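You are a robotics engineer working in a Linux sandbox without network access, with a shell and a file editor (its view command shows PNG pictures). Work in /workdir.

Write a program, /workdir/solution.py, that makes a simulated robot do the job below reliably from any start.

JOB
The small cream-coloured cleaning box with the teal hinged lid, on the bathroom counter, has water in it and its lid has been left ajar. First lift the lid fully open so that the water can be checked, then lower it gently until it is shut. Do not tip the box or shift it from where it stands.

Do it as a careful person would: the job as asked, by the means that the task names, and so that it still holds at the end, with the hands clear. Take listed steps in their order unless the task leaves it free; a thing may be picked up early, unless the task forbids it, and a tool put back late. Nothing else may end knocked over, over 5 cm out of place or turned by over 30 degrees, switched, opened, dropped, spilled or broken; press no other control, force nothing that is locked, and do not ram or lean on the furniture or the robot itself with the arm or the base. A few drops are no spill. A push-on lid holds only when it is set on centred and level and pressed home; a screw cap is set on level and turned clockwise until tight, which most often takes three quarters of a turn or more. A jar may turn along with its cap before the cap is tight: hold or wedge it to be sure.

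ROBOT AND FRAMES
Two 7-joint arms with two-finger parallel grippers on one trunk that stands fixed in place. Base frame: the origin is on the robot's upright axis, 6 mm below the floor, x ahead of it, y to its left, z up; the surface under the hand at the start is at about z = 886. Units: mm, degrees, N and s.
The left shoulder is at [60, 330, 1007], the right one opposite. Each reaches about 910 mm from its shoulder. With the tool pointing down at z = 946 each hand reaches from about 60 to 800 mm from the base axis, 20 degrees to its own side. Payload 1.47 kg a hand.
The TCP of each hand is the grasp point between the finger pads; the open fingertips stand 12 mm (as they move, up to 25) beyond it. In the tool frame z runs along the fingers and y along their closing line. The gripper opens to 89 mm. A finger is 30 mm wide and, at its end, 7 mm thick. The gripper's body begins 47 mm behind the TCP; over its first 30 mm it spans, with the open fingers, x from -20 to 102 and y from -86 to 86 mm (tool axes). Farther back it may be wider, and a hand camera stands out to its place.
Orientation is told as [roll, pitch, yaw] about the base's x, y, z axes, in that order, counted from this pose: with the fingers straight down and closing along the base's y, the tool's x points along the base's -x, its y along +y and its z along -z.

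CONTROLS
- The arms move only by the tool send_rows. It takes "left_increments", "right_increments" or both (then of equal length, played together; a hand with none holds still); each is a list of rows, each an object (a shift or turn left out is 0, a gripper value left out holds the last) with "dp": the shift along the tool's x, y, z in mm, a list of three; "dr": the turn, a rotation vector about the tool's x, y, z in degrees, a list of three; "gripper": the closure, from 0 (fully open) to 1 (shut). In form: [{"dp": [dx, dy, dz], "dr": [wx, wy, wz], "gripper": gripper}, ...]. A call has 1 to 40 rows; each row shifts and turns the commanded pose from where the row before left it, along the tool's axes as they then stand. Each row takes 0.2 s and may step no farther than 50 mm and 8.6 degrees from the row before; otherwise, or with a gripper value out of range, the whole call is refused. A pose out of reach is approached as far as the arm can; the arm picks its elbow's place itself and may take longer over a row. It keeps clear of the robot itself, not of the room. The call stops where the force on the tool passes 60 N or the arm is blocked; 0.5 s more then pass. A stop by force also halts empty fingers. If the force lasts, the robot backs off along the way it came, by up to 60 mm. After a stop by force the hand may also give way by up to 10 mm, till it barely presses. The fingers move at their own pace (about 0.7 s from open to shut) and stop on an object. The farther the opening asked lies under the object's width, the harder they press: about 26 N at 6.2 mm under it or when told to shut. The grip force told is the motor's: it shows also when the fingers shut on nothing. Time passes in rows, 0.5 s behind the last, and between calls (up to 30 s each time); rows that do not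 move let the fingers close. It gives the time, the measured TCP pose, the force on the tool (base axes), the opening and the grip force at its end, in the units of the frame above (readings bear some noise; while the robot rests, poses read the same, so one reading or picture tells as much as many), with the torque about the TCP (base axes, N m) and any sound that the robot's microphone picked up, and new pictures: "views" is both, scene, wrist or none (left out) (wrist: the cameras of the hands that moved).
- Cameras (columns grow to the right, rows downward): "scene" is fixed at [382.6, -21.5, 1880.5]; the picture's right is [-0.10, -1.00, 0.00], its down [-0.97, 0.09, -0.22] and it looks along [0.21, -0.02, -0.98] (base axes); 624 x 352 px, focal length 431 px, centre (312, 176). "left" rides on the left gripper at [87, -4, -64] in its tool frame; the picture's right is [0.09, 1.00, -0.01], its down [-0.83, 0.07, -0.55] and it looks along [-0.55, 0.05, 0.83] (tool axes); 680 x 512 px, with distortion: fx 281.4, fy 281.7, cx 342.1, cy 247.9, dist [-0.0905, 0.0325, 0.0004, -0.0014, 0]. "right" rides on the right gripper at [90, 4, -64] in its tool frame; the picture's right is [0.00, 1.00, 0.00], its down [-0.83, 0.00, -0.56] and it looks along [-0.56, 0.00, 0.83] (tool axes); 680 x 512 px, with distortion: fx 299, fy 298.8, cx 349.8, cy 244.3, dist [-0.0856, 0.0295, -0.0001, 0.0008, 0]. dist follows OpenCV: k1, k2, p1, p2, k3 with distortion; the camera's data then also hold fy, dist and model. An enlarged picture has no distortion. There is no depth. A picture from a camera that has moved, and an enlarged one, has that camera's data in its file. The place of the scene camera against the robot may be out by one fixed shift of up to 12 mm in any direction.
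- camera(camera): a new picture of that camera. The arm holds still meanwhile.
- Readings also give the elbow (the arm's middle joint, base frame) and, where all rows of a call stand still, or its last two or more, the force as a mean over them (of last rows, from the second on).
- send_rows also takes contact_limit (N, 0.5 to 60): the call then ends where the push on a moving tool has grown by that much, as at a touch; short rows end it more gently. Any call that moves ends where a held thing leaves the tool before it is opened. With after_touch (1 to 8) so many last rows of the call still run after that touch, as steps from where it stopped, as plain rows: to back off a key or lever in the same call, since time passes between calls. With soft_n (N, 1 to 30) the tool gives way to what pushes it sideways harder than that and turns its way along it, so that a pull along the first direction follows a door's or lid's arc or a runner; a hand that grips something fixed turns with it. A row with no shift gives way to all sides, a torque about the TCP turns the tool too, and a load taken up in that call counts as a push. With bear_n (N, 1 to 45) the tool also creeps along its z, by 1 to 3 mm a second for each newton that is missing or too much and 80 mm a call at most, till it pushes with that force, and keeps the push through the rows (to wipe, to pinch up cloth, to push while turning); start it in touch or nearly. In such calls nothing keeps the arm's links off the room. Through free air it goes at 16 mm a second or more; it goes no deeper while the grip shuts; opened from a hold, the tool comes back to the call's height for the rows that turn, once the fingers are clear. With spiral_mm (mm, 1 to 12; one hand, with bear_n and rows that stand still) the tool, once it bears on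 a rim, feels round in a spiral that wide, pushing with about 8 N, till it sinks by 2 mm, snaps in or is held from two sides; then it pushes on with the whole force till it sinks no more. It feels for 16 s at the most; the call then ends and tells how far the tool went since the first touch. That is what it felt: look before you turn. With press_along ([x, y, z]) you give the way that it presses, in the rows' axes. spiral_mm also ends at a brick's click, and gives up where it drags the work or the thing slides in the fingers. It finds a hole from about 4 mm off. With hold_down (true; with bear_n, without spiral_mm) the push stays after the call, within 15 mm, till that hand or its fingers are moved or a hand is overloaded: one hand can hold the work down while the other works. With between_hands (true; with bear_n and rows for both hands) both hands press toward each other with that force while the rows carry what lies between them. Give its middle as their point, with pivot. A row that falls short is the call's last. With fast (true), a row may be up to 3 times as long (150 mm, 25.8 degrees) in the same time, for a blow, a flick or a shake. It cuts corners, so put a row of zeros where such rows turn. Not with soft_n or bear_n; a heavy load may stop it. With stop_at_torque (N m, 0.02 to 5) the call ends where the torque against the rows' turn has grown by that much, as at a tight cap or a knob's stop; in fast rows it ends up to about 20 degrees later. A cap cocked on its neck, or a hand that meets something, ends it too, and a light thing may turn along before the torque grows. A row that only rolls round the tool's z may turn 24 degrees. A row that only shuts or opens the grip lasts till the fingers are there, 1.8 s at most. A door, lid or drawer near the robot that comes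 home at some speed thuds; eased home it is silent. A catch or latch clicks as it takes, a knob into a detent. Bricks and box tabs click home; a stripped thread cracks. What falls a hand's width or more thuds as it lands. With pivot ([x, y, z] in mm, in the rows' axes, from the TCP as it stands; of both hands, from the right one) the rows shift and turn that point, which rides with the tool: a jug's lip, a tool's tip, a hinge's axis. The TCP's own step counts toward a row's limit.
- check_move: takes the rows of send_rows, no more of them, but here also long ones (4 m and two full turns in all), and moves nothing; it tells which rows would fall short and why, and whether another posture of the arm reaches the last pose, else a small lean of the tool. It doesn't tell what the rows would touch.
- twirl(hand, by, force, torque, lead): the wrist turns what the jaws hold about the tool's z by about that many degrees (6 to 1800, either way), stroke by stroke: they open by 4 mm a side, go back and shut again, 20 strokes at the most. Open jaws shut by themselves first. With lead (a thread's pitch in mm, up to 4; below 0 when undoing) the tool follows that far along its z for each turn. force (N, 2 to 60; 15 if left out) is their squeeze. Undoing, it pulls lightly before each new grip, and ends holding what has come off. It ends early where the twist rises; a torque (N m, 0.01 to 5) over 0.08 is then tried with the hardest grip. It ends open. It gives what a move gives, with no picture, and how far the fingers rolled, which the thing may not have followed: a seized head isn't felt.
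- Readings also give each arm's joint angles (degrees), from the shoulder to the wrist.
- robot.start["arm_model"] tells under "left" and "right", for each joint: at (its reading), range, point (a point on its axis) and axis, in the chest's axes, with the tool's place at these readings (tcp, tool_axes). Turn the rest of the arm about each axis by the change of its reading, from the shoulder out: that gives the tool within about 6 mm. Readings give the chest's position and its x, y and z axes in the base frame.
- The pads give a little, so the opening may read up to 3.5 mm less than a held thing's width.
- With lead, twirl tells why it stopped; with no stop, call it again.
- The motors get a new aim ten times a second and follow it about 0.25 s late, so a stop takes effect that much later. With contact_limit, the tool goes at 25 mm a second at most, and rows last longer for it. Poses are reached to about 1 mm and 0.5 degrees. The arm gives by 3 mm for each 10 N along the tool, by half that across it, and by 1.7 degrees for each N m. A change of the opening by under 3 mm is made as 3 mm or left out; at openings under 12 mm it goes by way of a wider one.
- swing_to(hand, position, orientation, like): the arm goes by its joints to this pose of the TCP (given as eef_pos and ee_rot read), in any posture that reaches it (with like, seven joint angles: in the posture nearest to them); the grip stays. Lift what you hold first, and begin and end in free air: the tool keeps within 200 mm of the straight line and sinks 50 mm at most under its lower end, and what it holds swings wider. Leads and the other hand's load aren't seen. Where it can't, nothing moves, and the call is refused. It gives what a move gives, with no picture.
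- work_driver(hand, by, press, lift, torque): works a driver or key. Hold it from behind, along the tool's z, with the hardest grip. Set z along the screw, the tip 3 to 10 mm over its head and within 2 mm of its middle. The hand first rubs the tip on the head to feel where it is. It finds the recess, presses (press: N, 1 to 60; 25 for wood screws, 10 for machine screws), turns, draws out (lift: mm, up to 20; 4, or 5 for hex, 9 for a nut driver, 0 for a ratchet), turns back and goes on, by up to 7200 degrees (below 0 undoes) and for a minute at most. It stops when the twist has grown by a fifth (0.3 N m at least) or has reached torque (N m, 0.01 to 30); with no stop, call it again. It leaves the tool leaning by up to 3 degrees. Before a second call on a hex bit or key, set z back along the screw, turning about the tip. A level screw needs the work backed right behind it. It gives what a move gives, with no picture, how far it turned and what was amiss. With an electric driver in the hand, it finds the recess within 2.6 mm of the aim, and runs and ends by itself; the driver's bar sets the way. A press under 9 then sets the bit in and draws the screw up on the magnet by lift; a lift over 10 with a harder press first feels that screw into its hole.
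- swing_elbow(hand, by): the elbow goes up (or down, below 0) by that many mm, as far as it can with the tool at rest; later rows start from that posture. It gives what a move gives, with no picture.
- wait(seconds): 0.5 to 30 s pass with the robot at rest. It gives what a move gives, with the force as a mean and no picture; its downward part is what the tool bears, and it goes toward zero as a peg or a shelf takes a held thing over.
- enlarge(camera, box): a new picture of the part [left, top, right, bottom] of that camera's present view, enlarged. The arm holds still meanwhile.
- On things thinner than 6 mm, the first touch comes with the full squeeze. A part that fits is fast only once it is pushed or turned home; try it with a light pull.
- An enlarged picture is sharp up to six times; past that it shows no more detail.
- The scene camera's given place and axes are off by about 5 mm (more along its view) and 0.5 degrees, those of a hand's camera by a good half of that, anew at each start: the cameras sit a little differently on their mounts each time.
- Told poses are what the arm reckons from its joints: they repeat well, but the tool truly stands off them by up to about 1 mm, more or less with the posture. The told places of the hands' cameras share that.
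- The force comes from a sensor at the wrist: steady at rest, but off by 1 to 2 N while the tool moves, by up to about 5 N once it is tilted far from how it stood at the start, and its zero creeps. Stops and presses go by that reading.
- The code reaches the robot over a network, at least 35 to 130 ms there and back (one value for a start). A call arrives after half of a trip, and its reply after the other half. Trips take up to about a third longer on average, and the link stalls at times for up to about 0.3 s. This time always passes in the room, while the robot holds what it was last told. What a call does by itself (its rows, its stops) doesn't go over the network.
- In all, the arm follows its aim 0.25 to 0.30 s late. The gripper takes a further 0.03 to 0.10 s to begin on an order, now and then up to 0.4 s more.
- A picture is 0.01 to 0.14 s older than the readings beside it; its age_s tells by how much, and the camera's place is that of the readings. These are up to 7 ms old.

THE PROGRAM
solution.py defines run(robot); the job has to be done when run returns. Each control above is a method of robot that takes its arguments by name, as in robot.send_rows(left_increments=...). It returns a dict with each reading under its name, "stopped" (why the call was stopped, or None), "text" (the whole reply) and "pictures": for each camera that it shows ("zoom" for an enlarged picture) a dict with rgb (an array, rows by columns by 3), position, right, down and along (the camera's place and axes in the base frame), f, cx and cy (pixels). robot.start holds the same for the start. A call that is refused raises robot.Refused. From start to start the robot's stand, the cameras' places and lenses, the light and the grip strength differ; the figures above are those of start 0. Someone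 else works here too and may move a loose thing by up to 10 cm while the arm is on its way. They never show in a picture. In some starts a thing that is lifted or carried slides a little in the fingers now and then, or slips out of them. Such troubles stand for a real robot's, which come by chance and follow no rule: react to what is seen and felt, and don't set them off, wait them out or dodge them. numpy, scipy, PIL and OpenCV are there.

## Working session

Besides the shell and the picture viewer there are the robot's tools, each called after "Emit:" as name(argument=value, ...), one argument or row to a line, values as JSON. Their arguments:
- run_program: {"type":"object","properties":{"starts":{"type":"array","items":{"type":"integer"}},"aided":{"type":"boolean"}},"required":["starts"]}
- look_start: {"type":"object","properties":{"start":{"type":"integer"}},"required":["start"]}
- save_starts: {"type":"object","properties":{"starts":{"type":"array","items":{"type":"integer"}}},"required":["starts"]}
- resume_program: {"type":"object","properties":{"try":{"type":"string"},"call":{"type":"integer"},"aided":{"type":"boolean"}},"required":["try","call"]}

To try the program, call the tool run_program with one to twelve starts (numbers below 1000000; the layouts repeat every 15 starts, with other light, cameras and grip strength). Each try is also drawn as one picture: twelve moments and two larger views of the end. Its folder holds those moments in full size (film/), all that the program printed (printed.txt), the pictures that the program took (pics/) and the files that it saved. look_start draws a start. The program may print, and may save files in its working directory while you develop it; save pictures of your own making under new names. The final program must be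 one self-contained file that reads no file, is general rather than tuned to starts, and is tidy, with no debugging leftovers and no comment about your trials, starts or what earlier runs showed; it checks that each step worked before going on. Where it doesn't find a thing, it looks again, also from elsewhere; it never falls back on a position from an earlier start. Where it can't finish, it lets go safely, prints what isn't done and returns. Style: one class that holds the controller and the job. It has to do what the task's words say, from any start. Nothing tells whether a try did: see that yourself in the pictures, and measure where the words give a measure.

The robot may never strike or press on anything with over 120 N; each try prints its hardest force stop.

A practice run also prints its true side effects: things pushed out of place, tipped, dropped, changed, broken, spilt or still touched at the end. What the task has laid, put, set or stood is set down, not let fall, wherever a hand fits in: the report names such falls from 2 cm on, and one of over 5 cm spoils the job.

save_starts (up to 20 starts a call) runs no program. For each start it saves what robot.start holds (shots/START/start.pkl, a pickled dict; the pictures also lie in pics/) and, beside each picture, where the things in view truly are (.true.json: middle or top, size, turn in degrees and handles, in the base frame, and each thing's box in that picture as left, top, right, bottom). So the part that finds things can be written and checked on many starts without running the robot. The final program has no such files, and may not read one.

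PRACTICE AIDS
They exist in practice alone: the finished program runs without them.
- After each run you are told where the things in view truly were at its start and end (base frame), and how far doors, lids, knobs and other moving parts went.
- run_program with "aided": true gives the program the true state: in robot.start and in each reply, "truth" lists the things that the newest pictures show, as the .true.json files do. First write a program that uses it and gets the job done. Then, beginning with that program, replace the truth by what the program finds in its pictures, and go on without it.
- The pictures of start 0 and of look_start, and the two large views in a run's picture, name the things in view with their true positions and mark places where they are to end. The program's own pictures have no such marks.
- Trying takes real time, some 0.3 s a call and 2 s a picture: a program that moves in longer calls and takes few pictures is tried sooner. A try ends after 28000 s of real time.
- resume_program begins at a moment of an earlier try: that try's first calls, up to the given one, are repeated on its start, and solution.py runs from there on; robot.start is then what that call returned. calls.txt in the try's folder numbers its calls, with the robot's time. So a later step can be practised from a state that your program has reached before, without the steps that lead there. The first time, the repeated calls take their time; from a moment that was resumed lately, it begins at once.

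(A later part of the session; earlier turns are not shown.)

Emit:
run_program(
  starts=[208,209,210,211,212,213,214],
)

```text
start 208: the program ran to its end; ended at 131 s after 66 calls; force stops 0; side effects: none; picture: runs/030_start208/film.png
truly, at the start (base frame, mm): ultrasonic cleaner lid middle [659.0, 132.0, 1013.0], turned to 25.0 degrees (shut 0.0, open 98.0); rinsing cup middle [515.0, -254.0, 918.0], turned 22.0 degrees; tablet middle [524.0, -147.0, 883.0], turned 16.0 degrees; tablet middle [519.0, -171.0, 883.0], turned -92.0 degrees; pill dish middle [527.0, -158.0, 882.0], turned 16.0 degrees; spectacles middle [478.0, 57.0, 898.0], turned -109.0 degrees; tablet middle [540.0, -162.0, 883.0], turned 124.0 degrees; facial steamer switch middle [615.0, -149.0, 922.0], slid to 0.0 (shut 0.0, open 12.0); silver bangle middle [543.0, -37.0, 881.0], turned 6.0 degrees; ultrasonic cleaner start button middle [574.0, 67.0, 924.0], slid to -0.0 (shut 0.0, open 3.0); dental retainer middle [493.0, 274.0, 882.0], turned -9.0 degrees; facial steamer middle [667.0, -129.0, 963.0], turned -84.0 degrees; toothbrush middle [461.0, 402.0, 885.0], turned -90.0 degrees; ultraviolet steriliser start button middle [561.0, 337.0, 909.0], slid to -0.0 (shut 0.0, open 3.0)
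truly, at the end (base frame, mm): ultrasonic cleaner lid middle [654.0, 131.0, 986.0], turned to -0.0 degrees (shut 0.0, open 98.0); rinsing cup middle [515.0, -254.0, 918.0], turned 22.0 degrees; toothbrush middle [461.0, 402.0, 885.0], turned -90.0 degrees; dental retainer middle [493.0, 274.0, 882.0], turned -9.0 degrees; ultraviolet steriliser start button middle [561.0, 337.0, 909.0], slid to -0.0 (shut 0.0, open 3.0); toothbrush middle [502.0, 426.0, 885.0], turned -82.0 degrees
truly, parts that move: ultrasonic cleaner lid turns from 0 (shut) to 98 (open) degrees: 25 at the start, -0 to 98 on the way, -0 at the end; facial steamer switch slides from 0 (shut) to 12 (open) mm: 0 at the start, 0 to 0 on the way, 0 at the end; ultrasonic cleaner start button slides from 0 (shut) to 3 (open) mm: -0 at the start, -0 to -0 on the way, -0 at the end; ultraviolet steriliser start button slides from 0 (shut) to 3 (open) mm: -0 at the start, -0 to -0 on the way, -0 at the end; steriliser lid turns from 0 (shut) to 100 (open) degrees: -0 at the start, -0 to -0 on the way, -0 at the end; heat guard spray pump slides from 0 (shut) to 6 (open) mm: -0 at the start, -0 to -0 on the way, -0 at the end; face wash bottle flip lid turns from 0 (shut) to 150 (open) degrees: -0 at the start, -0 to -0 on the way, -0 at the end
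Done: the lid was opened fully and then shut, silently.

start 209: the program ran to its end; ended at 133 s after 66 calls; force stops 0; side effects: none; picture: runs/030_start209/film.png
truly, at the start (base frame, mm): ultrasonic cleaner lid middle [649.0, 126.0, 1007.0], turned to 25.0 degrees (shut 0.0, open 98.0); spectacles middle [482.0, 81.0, 892.0], turned -86.0 degrees; dental retainer middle [484.0, 225.0, 876.0], turned 64.0 degrees; toothbrush middle [429.0, 357.0, 880.0], turned -40.0 degrees; ultrasonic cleaner start button middle [565.0, 61.0, 918.0], slid to -0.0 (shut 0.0, open 3.0); ultraviolet steriliser start button middle [550.0, 331.0, 903.0], slid to -0.0 (shut 0.0, open 3.0); ultrasonic cleaner middle [620.0, 123.0, 924.0], turned -83.0 degrees; toothbrush middle [491.0, 420.0, 880.0], turned -81.0 degrees; ultraviolet steriliser plug middle [734.0, 307.0, 1026.0], turned -83.0 degrees
truly, at the end (base frame, mm): ultrasonic cleaner lid middle [644.0, 126.0, 980.0], turned to -0.0 degrees (shut 0.0, open 98.0); toothbrush middle [429.0, 357.0, 880.0], turned -40.0 degrees; ultraviolet steriliser start button middle [550.0, 331.0, 903.0], slid to -0.0 (shut 0.0, open 3.0); toothbrush middle [491.0, 420.0, 880.0], turned -81.0 degrees; dental retainer middle [484.0, 225.0, 876.0], turned 64.0 degrees
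truly, parts that move: ultrasonic cleaner lid turns from 0 (shut) to 98 (open) degrees: 25 at the start, -0 to 98 on the way, -0 at the end; ultrasonic cleaner start button slides from 0 (shut) to 3 (open) mm: -0 at the start, -0 to -0 on the way, -0 at the end; ultraviolet steriliser start button slides from 0 (shut) to 3 (open) mm: -0 at the start, -0 to -0 on the way, -0 at the end; heat guard spray pump slides from 0 (shut) to 6 (open) mm: -0 at the start, -0 to -0 on the way, -0 at the end; face wash bottle flip lid turns from 0 (shut) to 150 (open) degrees: -0 at the start, -0 to -0 on the way, -0 at the end; steriliser lid turns from 0 (shut) to 100 (open) degrees: -0 at the start, -0 to -0 on the way, -0 at the end; facial steamer switch slides from 0 (shut) to 12 (open) mm: 0 at the start, 0 to 0 on the way, 0 at the end; make-up wipe pack lid turns from 0 (shut) to 140 (open) degrees: -0 at the start, -0 to -0 on the way, -0 at the end
Done: the lid was opened fully and then shut, silently.

start 210: the program ran to its end; ended at 130 s after 66 calls; force stops 0; side effects: none; picture: runs/030_start210/film.png
truly, at the start (base frame, mm): ultrasonic cleaner lid middle [632.0, -42.0, 1021.0], turned to 25.0 degrees (shut 0.0, open 98.0); ultrasonic cleaner start button middle [539.0, -93.0, 933.0], slid to -0.0 (shut 0.0, open 3.0); spectacles middle [452.0, -42.0, 906.0], turned -79.0 degrees; dental retainer middle [472.0, 100.0, 890.0], turned -13.0 degrees; silver bangle middle [469.0, -202.0, 890.0], turned -6.0 degrees; ultraviolet steriliser start button middle [567.0, 176.0, 918.0], slid to -0.0 (shut 0.0, open 3.0); tablet middle [409.0, -310.0, 892.0], turned -151.0 degrees; tablet middle [434.0, -301.0, 892.0], turned -43.0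 degrees; toothbrush middle [487.0, 233.0, 894.0], turned -95.0 degrees; pill dish middle [425.0, -311.0, 891.0], turned -43.0 degrees; tablet middle [429.0, -325.0, 892.0], turned 65.0 degrees; facial steamer switch middle [548.0, -313.0, 930.0], slid to 0.0 (shut 0.0, open 12.0); toothbrush middle [522.0, 273.0, 894.0], turned -90.0 degrees; ultrasonic cleaner plug middle [732.0, -186.0, 1041.0], turned -92.0 degrees; ultraviolet steriliser plug middle [745.0, 123.0, 1041.0], turned -92.0 degrees; ultrasonic cleaner middle [602.0, -41.0, 938.0], turned -92.0 degrees
truly, at the end (base frame, mm): ultrasonic cleaner lid middle [627.0, -42.0, 995.0], turned to -0.0 degrees (shut 0.0, open 98.0); tablet middle [409.0, -310.0, 892.0], turned -151.0 degrees; tablet middle [429.0, -325.0, 892.0], turned 65.0 degrees; pill dish middle [425.0, -311.0, 891.0], turned -43.0 degrees; tablet middle [434.0, -301.0, 892.0], turned -43.0 degrees; toothbrush head middle [663.0, 467.0, 1093.0], turned -92.0 degrees; rinsing cup middle [474.0, -462.0, 923.0], turned 57.0 degrees; tooth mug middle [520.0, 463.0, 931.0], turned -2.0 degrees; facial steamer switch middle [548.0, -313.0, 930.0], slid to 0.0 (shut 0.0, open 12.0); silver bangle middle [469.0, -202.0, 890.0], turned -6.0 degrees; electric toothbrush button middle [649.0, 468.0, 1013.0], slid to -0.0 (shut 0.0, open 3.0); toothbrush middle [487.0, 233.0, 894.0], turned -95.0 degrees; toothbrush middle [522.0, 273.0, 894.0], turned -90.0 degrees; sensor soap dispenser power button middle [641.0, 608.0, 1060.0], slid to -0.0 (shut 0.0, open 3.0); facial steamer middle [602.0, -301.0, 971.0], turned -92.0 degrees
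truly, parts that move: ultrasonic cleaner lid turns from 0 (shut) to 98 (open) degrees: 25 at the start, -0 to 98 on the way, -0 at the end; ultrasonic cleaner start button slides from 0 (shut) to 3 (open) mm: -0 at the start, -0 to -0 on the way, -0 at the end; ultraviolet steriliser start button slides from 0 (shut) to 3 (open) mm: -0 at the start, -0 to -0 on the way, -0 at the end; facial steamer switch slides from 0 (shut) to 12 (open) mm: 0 at the start, 0 to 0 on the way, 0 at the end; face wash bottle flip lid turns from 0 (shut) to 150 (open) degrees: -0 at the start, -0 to -0 on the way, -0 at the end; heat guard spray pump slides from 0 (shut) to 6 (open) mm: -0 at the start, -0 to -0 on the way, -0 at the end; hand lotion pump bottle pump slides from 0 (shut) to 12 (open) mm: -0 at the start, -0 to -0 on the way, -0 at the end; steriliser lid turns from 0 (shut) to 100 (open) degrees: -0 at the start, -0 to -0 on the way, -0 at the end
Done: the lid was opened fully and then shut, silently.

start 211: the program ran to its end; ended at 129 s after 66 calls; force stops 0; side effects: none; picture: runs/030_start211/film.png
truly, at the start (base frame, mm): ultrasonic cleaner lid middle [659.0, 5.0, 1010.0], turned to 25.0 degrees (shut 0.0, open 98.0); dental retainer middle [474.0, 136.0, 879.0], turned -43.0 degrees; spectacles middle [487.0, -8.0, 895.0], turned -81.0 degrees; silver bangle middle [465.0, -165.0, 878.0], turned -40.0 degrees; ultrasonic cleaner start button middle [565.0, -46.0, 921.0], slid to -0.0 (shut 0.0, open 3.0); tablet middle [480.0, -270.0, 880.0], turned 41.0 degrees; facial steamer switch middle [575.0, -266.0, 918.0], slid to 0.0 (shut 0.0, open 12.0); ultraviolet steriliser start button middle [593.0, 223.0, 906.0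], slid to -0.0 (shut 0.0, open 3.0); pill dish middle [489.0, -280.0, 880.0], turned 41.0 degrees; tablet middle [504.0, -278.0, 880.0], turned 149.0 degrees; tablet middle [486.0, -297.0, 880.0], turned -67.0 degrees; toothbrush middle [475.0, 327.0, 882.0], turned -62.0 degrees; ultrasonic cleaner plug middle [759.0, -139.0, 1029.0], turned -92.0 degrees; ultrasonic cleaner middle [629.0, 6.0, 926.0], turned -92.0 degrees; facial steamer middle [629.0, -254.0, 959.0], turned -92.0 degrees; toothbrush middle [548.0, 319.0, 882.0], turned -90.0 degrees
truly, at the end (base frame, mm): ultrasonic cleaner lid middle [654.0, 5.0, 983.0], turned to -0.0 degrees (shut 0.0, open 98.0); toothbrush middle [475.0, 327.0, 882.0], turned -62.0 degrees; tablet middle [480.0, -270.0, 880.0], turned 41.0 degrees; rinsing cup middle [509.0, -394.0, 914.0], turned -3.0 degrees; tablet middle [486.0, -297.0, 880.0], turned -67.0 degrees; pill dish middle [489.0, -280.0, 880.0], turned 41.0 degrees; tablet middle [504.0, -278.0, 880.0], turned 149.0 degrees; facial steamer switch middle [575.0, -266.0, 918.0], slid to 0.0 (shut 0.0, open 12.0); silver bangle middle [465.0, -165.0, 878.0], turned -40.0 degrees; toothbrush middle [548.0, 319.0, 882.0], turned -90.0 degrees; toothbrush head middle [689.0, 514.0, 1081.0], turned -92.0 degrees
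truly, parts that move: ultrasonic cleaner lid turns from 0 (shut) to 98 (open) degrees: 25 at the start, -0 to 98 on the way, -0 at the end; ultrasonic cleaner start button slides from 0 (shut) to 3 (open) mm: -0 at the start, -0 to -0 on the way, -0 at the end; facial steamer switch slides from 0 (shut) to 12 (open) mm: 0 at the start, 0 to 0 on the way, 0 at the end; ultraviolet steriliser start button slides from 0 (shut) to 3 (open) mm: -0 at the start, -0 to -0 on the way, -0 at the end; face wash bottle flip lid turns from 0 (shut) to 150 (open) degrees: -0 at the start, -0 to -0 on the way, -0 at the end; steriliser lid turns from 0 (shut) to 100 (open) degrees: -0 at the start, -0 to -0 on the way, -0 at the end; hand lotion pump bottle pump slides from 0 (shut) to 12 (open) mm: -0 at the start, -0 to -0 on the way, -0 at the end; heat guard spray pump slides from 0 (shut) to 6 (open) mm: -0 at the start, -0 to -0 on the way, -0 at the end
Done: the lid was opened fully and then shut, silently.

start 212: the program ran to its end; ended at 130 s after 66 calls; force stops 0; side effects: none; picture: runs/030_start212/film.png
truly, at the start (base frame, mm): ultrasonic cleaner lid middle [638.0, 61.0, 1020.0], turned to 25.0 degrees (shut 0.0, open 98.0); spectacles middle [457.0, 69.0, 905.0], turned -106.0 degrees; dental retainer middle [465.0, 201.0, 889.0], turned 10.0 degrees; ultrasonic cleaner start button middle [548.0, 4.0, 931.0], slid to -0.0 (shut 0.0, open 3.0); ultraviolet steriliser start button middle [559.0, 274.0, 916.0], slid to -0.0 (shut 0.0, open 3.0); toothbrush middle [412.0, 363.0, 892.0], turned -105.0 degrees; ultrasonic cleaner middle [608.0, 60.0, 937.0], turned -89.0 degrees; silver bangle middle [481.0, -88.0, 888.0],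 turned 10.0 degrees; ultraviolet steriliser plug middle [740.0, 233.0, 1039.0], turned -89.0 degrees; toothbrush middle [489.0, 370.0, 892.0], turned -100.0 degrees; tablet middle [449.0, -189.0, 890.0], turned 15.0 degrees; tablet middle [443.0, -214.0, 890.0], turned -93.0 degrees; face wash bottle middle [790.0, 105.0, 1184.0], turned -111.0 degrees; pill dish middle [452.0, -202.0, 890.0], turned 15.0 degrees; tablet middle [466.0, -206.0, 890.0], turned 123.0 degrees; steriliser lid middle [623.0, 360.0, 934.0], turned to -0.0 degrees (shut 0.0, open 100.0)
truly, at the end (base frame, mm): ultrasonic cleaner lid middle [633.0, 61.0, 993.0], turned to -0.0 degrees (shut 0.0, open 98.0); rinsing cup middle [472.0, -304.0, 924.0], turned -31.0 degrees; toothbrush middle [412.0, 363.0, 892.0], turned -105.0 degrees; tablet middle [443.0, -214.0, 890.0], turned -93.0 degrees; pill dish middle [452.0, -202.0, 890.0], turned 15.0 degrees; tablet middle [449.0, -189.0, 890.0], turned 15.0 degrees; tablet middle [466.0, -206.0, 890.0], turned 123.0 degrees; toothbrush middle [489.0, 370.0, 892.0], turned -100.0 degrees; facial steamer switch middle [570.0, -215.0, 929.0], slid to 0.0 (shut 0.0, open 12.0); dental retainer middle [465.0, 201.0, 889.0], turned 10.0 degrees; ultraviolet steriliser start button middle [559.0, 274.0, 916.0], slid to -0.0 (shut 0.0, open 3.0); tooth mug middle [495.0, 558.0, 929.0], turned 1.0 degrees; steriliser lid middle [623.0, 360.0, 934.0], turned to -0.0 degrees (shut 0.0, open 100.0)
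truly, parts that move: ultrasonic cleaner lid turns from 0 (shut) to 98 (open) degrees: 25 at the start, -0 to 98 on the way, -0 at the end; ultrasonic cleaner start button slides from 0 (shut) to 3 (open) mm: -0 at the start, -0 to -0 on the way, -0 at the end; ultraviolet steriliser start button slides from 0 (shut) to 3 (open) mm: -0 at the start, -0 to -0 on the way, -0 at the end; steriliser lid turns from 0 (shut) to 100 (open) degrees: -0 at the start, -0 to -0 on the way, -0 at the end; facial steamer switch slides from 0 (shut) to 12 (open) mm: 0 at the start, 0 to 0 on the way, 0 at the end; face wash bottle flip lid turns from 0 (shut) to 150 (open) degrees: -0 at the start, -0 to -0 on the way, -0 at the end; hand lotion pump bottle pump slides from 0 (shut) to 12 (open) mm: -0 at the start, -0 to -0 on the way, -0 at the end; heat guard spray pump slides from 0 (shut) to 6 (open) mm: -0 at the start, -0 to -0 on the way, -0 at the end
Done: the lid was opened fully and then shut, silently.

start 213: the program ran to its end; ended at 135 s after 69 calls; force stops 0; side effects: none; picture: runs/030_start213/film.png
truly, at the start (base frame, mm): ultrasonic cleaner lid middle [707.0, -10.0, 1024.0], turned to 25.0 degrees (shut 0.0, open 98.0); hand cream tube middle [533.0, 162.0, 971.0], turned 179.0 degrees; spectacles middle [518.0, -30.0, 909.0], turned -54.0 degrees; dental retainer middle [536.0, 79.0, 893.0], turned -34.0 degrees
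truly, at the end (base frame, mm): ultrasonic cleaner lid middle [702.0, -11.0, 997.0], turned to -0.0 degrees (shut 0.0, open 98.0); hand cream tube middle [533.0, 162.0, 971.0], turned 179.0 degrees; toothbrush middle [523.0, 312.0, 896.0], turned -105.0 degrees; tooth mug middle [565.0, 487.0, 938.0], turned 1.0 degrees; tablet middle [549.0, -288.0, 894.0], turned -139.0 degrees; rinsing cup middle [594.0, -390.0, 924.0], turned 4.0 degrees; pill dish middle [564.0, -286.0, 894.0], turned -31.0 degrees; toothbrush head middle [707.0, 500.0, 1095.0], turned -89.0 degrees; tablet middle [570.0, -298.0, 894.0], turned 77.0 degrees; tablet middle [570.0, -275.0, 894.0], turned -31.0 degrees
truly, parts that move: ultrasonic cleaner lid turns from 0 (shut) to 98 (open) degrees: 25 at the start, -0 to 98 on the way, -0 at the end; ultrasonic cleaner start button slides from 0 (shut) to 3 (open) mm: -0 at the start, -0 to -0 on the way, -0 at the end; facial steamer switch slides from 0 (shut) to 12 (open) mm: 0 at the start, 0 to 0 on the way, 0 at the end; face wash bottle flip lid turns from 0 (shut) to 150 (open) degrees: -0 at the start, -0 to -0 on the way, -0 at the end; heat guard spray pump slides from 0 (shut) to 6 (open) mm: -0 at the start, -0 to -0 on the way, -0 at the end; ultraviolet steriliser start button slides from 0 (shut) to 3 (open) mm: -0 at the start, -0 to -0 on the way, -0 at the end
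Done: the lid was opened fully and then shut, silently.

start 214: the program ran to its end; ended at 128 s after 66 calls; force stops 0; side effects: none; picture: runs/030_start214/film.png
truly, at the start (base frame, mm): ultrasonic cleaner lid middle [657.0, 44.0, 1007.0], turned to 25.0 degrees (shut 0.0, open 98.0); spectacles middle [476.0, 35.0, 892.0], turned -64.0 degrees; tablet middle [460.0, -209.0, 878.0], turned -3.0 degrees; tablet middle [446.0, -232.0, 878.0], turned -111.0 degrees; ultrasonic cleaner start button middle [564.0, -8.0, 918.0], slid to -0.0 (shut 0.0, open 3.0); pill dish middle [459.0, -222.0, 877.0], turned -3.0 degrees; silver bangle middle [520.0, -107.0, 875.0], turned -2.0 degrees; tablet middle [471.0, -231.0, 878.0], turned 105.0 degrees; facial steamer switch middle [576.0, -228.0, 916.0], slid to 0.0 (shut 0.0, open 12.0)
truly, at the end (base frame, mm): ultrasonic cleaner lid middle [653.0, 44.0, 980.0], turned to -0.0 degrees (shut 0.0, open 98.0); rinsing cup middle [486.0, -359.0, 908.0], turned -47.0 degrees; toothbrush middle [473.0, 349.0, 879.0], turned -77.0 degrees; tablet middle [446.0, -232.0, 878.0], turned -111.0 degrees; pill dish middle [459.0, -222.0, 877.0], turned -3.0 degrees; tablet middle [471.0, -231.0, 878.0], turned 105.0 degrees; tablet middle [460.0, -209.0, 878.0], turned -3.0 degrees; facial steamer switch middle [576.0, -228.0, 916.0], slid to 0.0 (shut 0.0, open 12.0); dental retainer middle [487.0, 186.0, 876.0], turned -26.0 degrees; toothbrush middle [543.0, 358.0, 879.0], turned -90.0 degrees
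truly, parts that move: ultrasonic cleaner lid turns from 0 (shut) to 98 (open) degrees: 25 at the start, 0 to 98 on the way, -0 at the end; ultrasonic cleaner start button slides from 0 (shut) to 3 (open) mm: -0 at the start, -0 to -0 on the way, -0 at the end; facial steamer switch slides from 0 (shut) to 12 (open) mm: 0 at the start, 0 to 0 on the way, 0 at the end; ultraviolet steriliser start button slides from 0 (shut) to 3 (open) mm: -0 at the start, -0 to -0 on the way, -0 at the end; hand lotion pump bottle pump slides from 0 (shut) to 12 (open) mm: -0 at the start, -0 to -0 on the way, -0 at the end; steriliser lid turns from 0 (shut) to 100 (open) degrees: -0 at the start, -0 to -0 on the way, -0 at the end; face wash bottle flip lid turns from 0 (shut) to 150 (open) degrees: -0 at the start, -0 to -0 on the way, -0 at the end; heat guard spray pump slides from 0 (shut) to 6 (open) mm: -0 at the start, -0 to -0 on the way, -0 at the end
Done: the lid was opened fully and then shut, silently.
```

View /workdir/runs/029_start202/film.png

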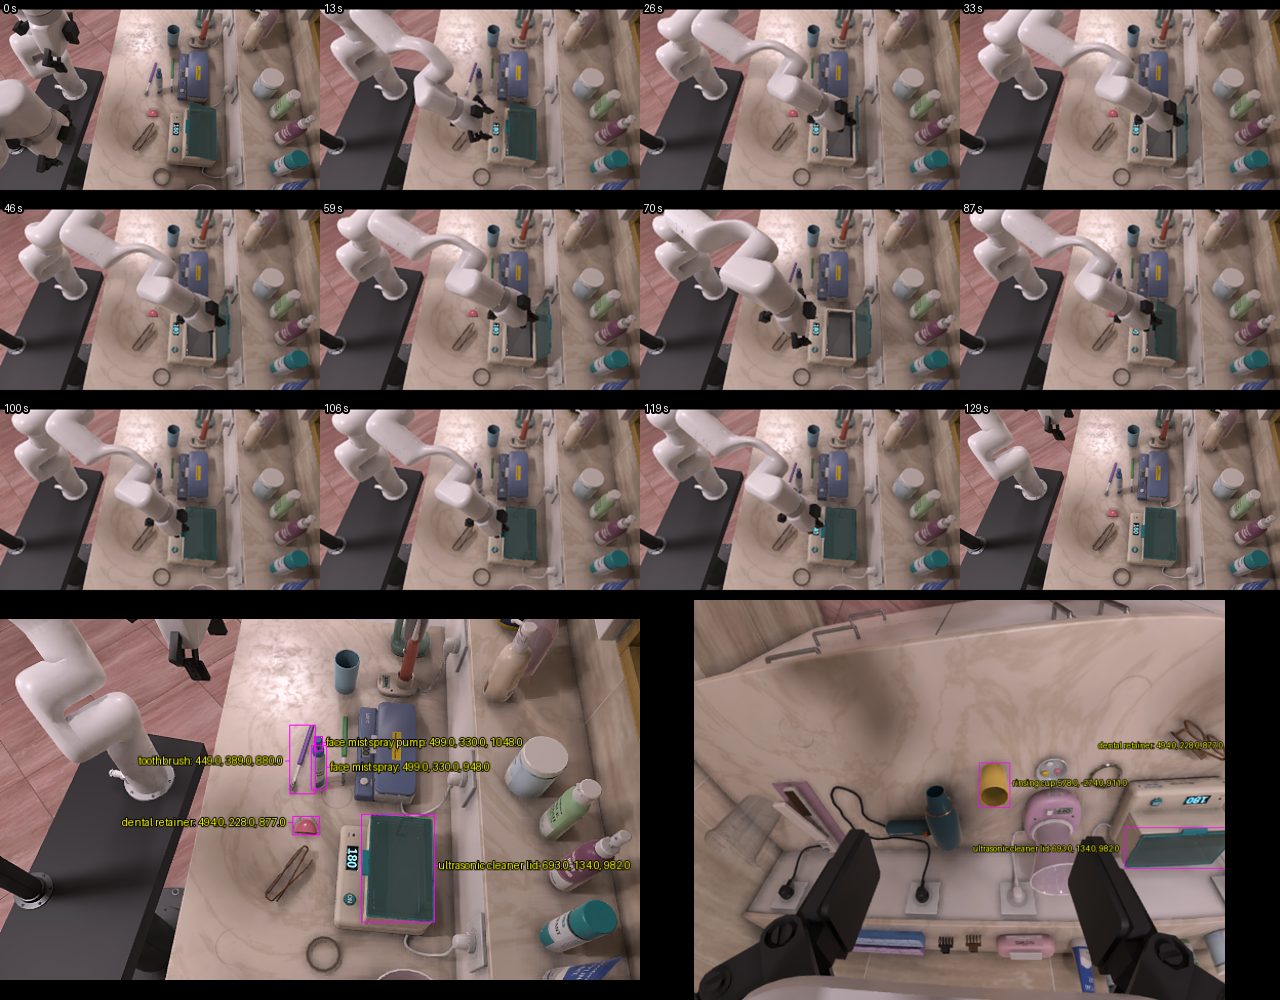

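```bash
cd /workdir && cmp solution.py runs/029_start200/solution.py && cmp solution.py runs/030_start214/solution.py && echo "solution.py is the tested file"; cat runs/029_*/printed.txt runs/030_*/printed.txt | sort | uniq -c
```

```text
solution.py is the tested file
     15 Done: the lid was opened fully and then shut, silently.
```

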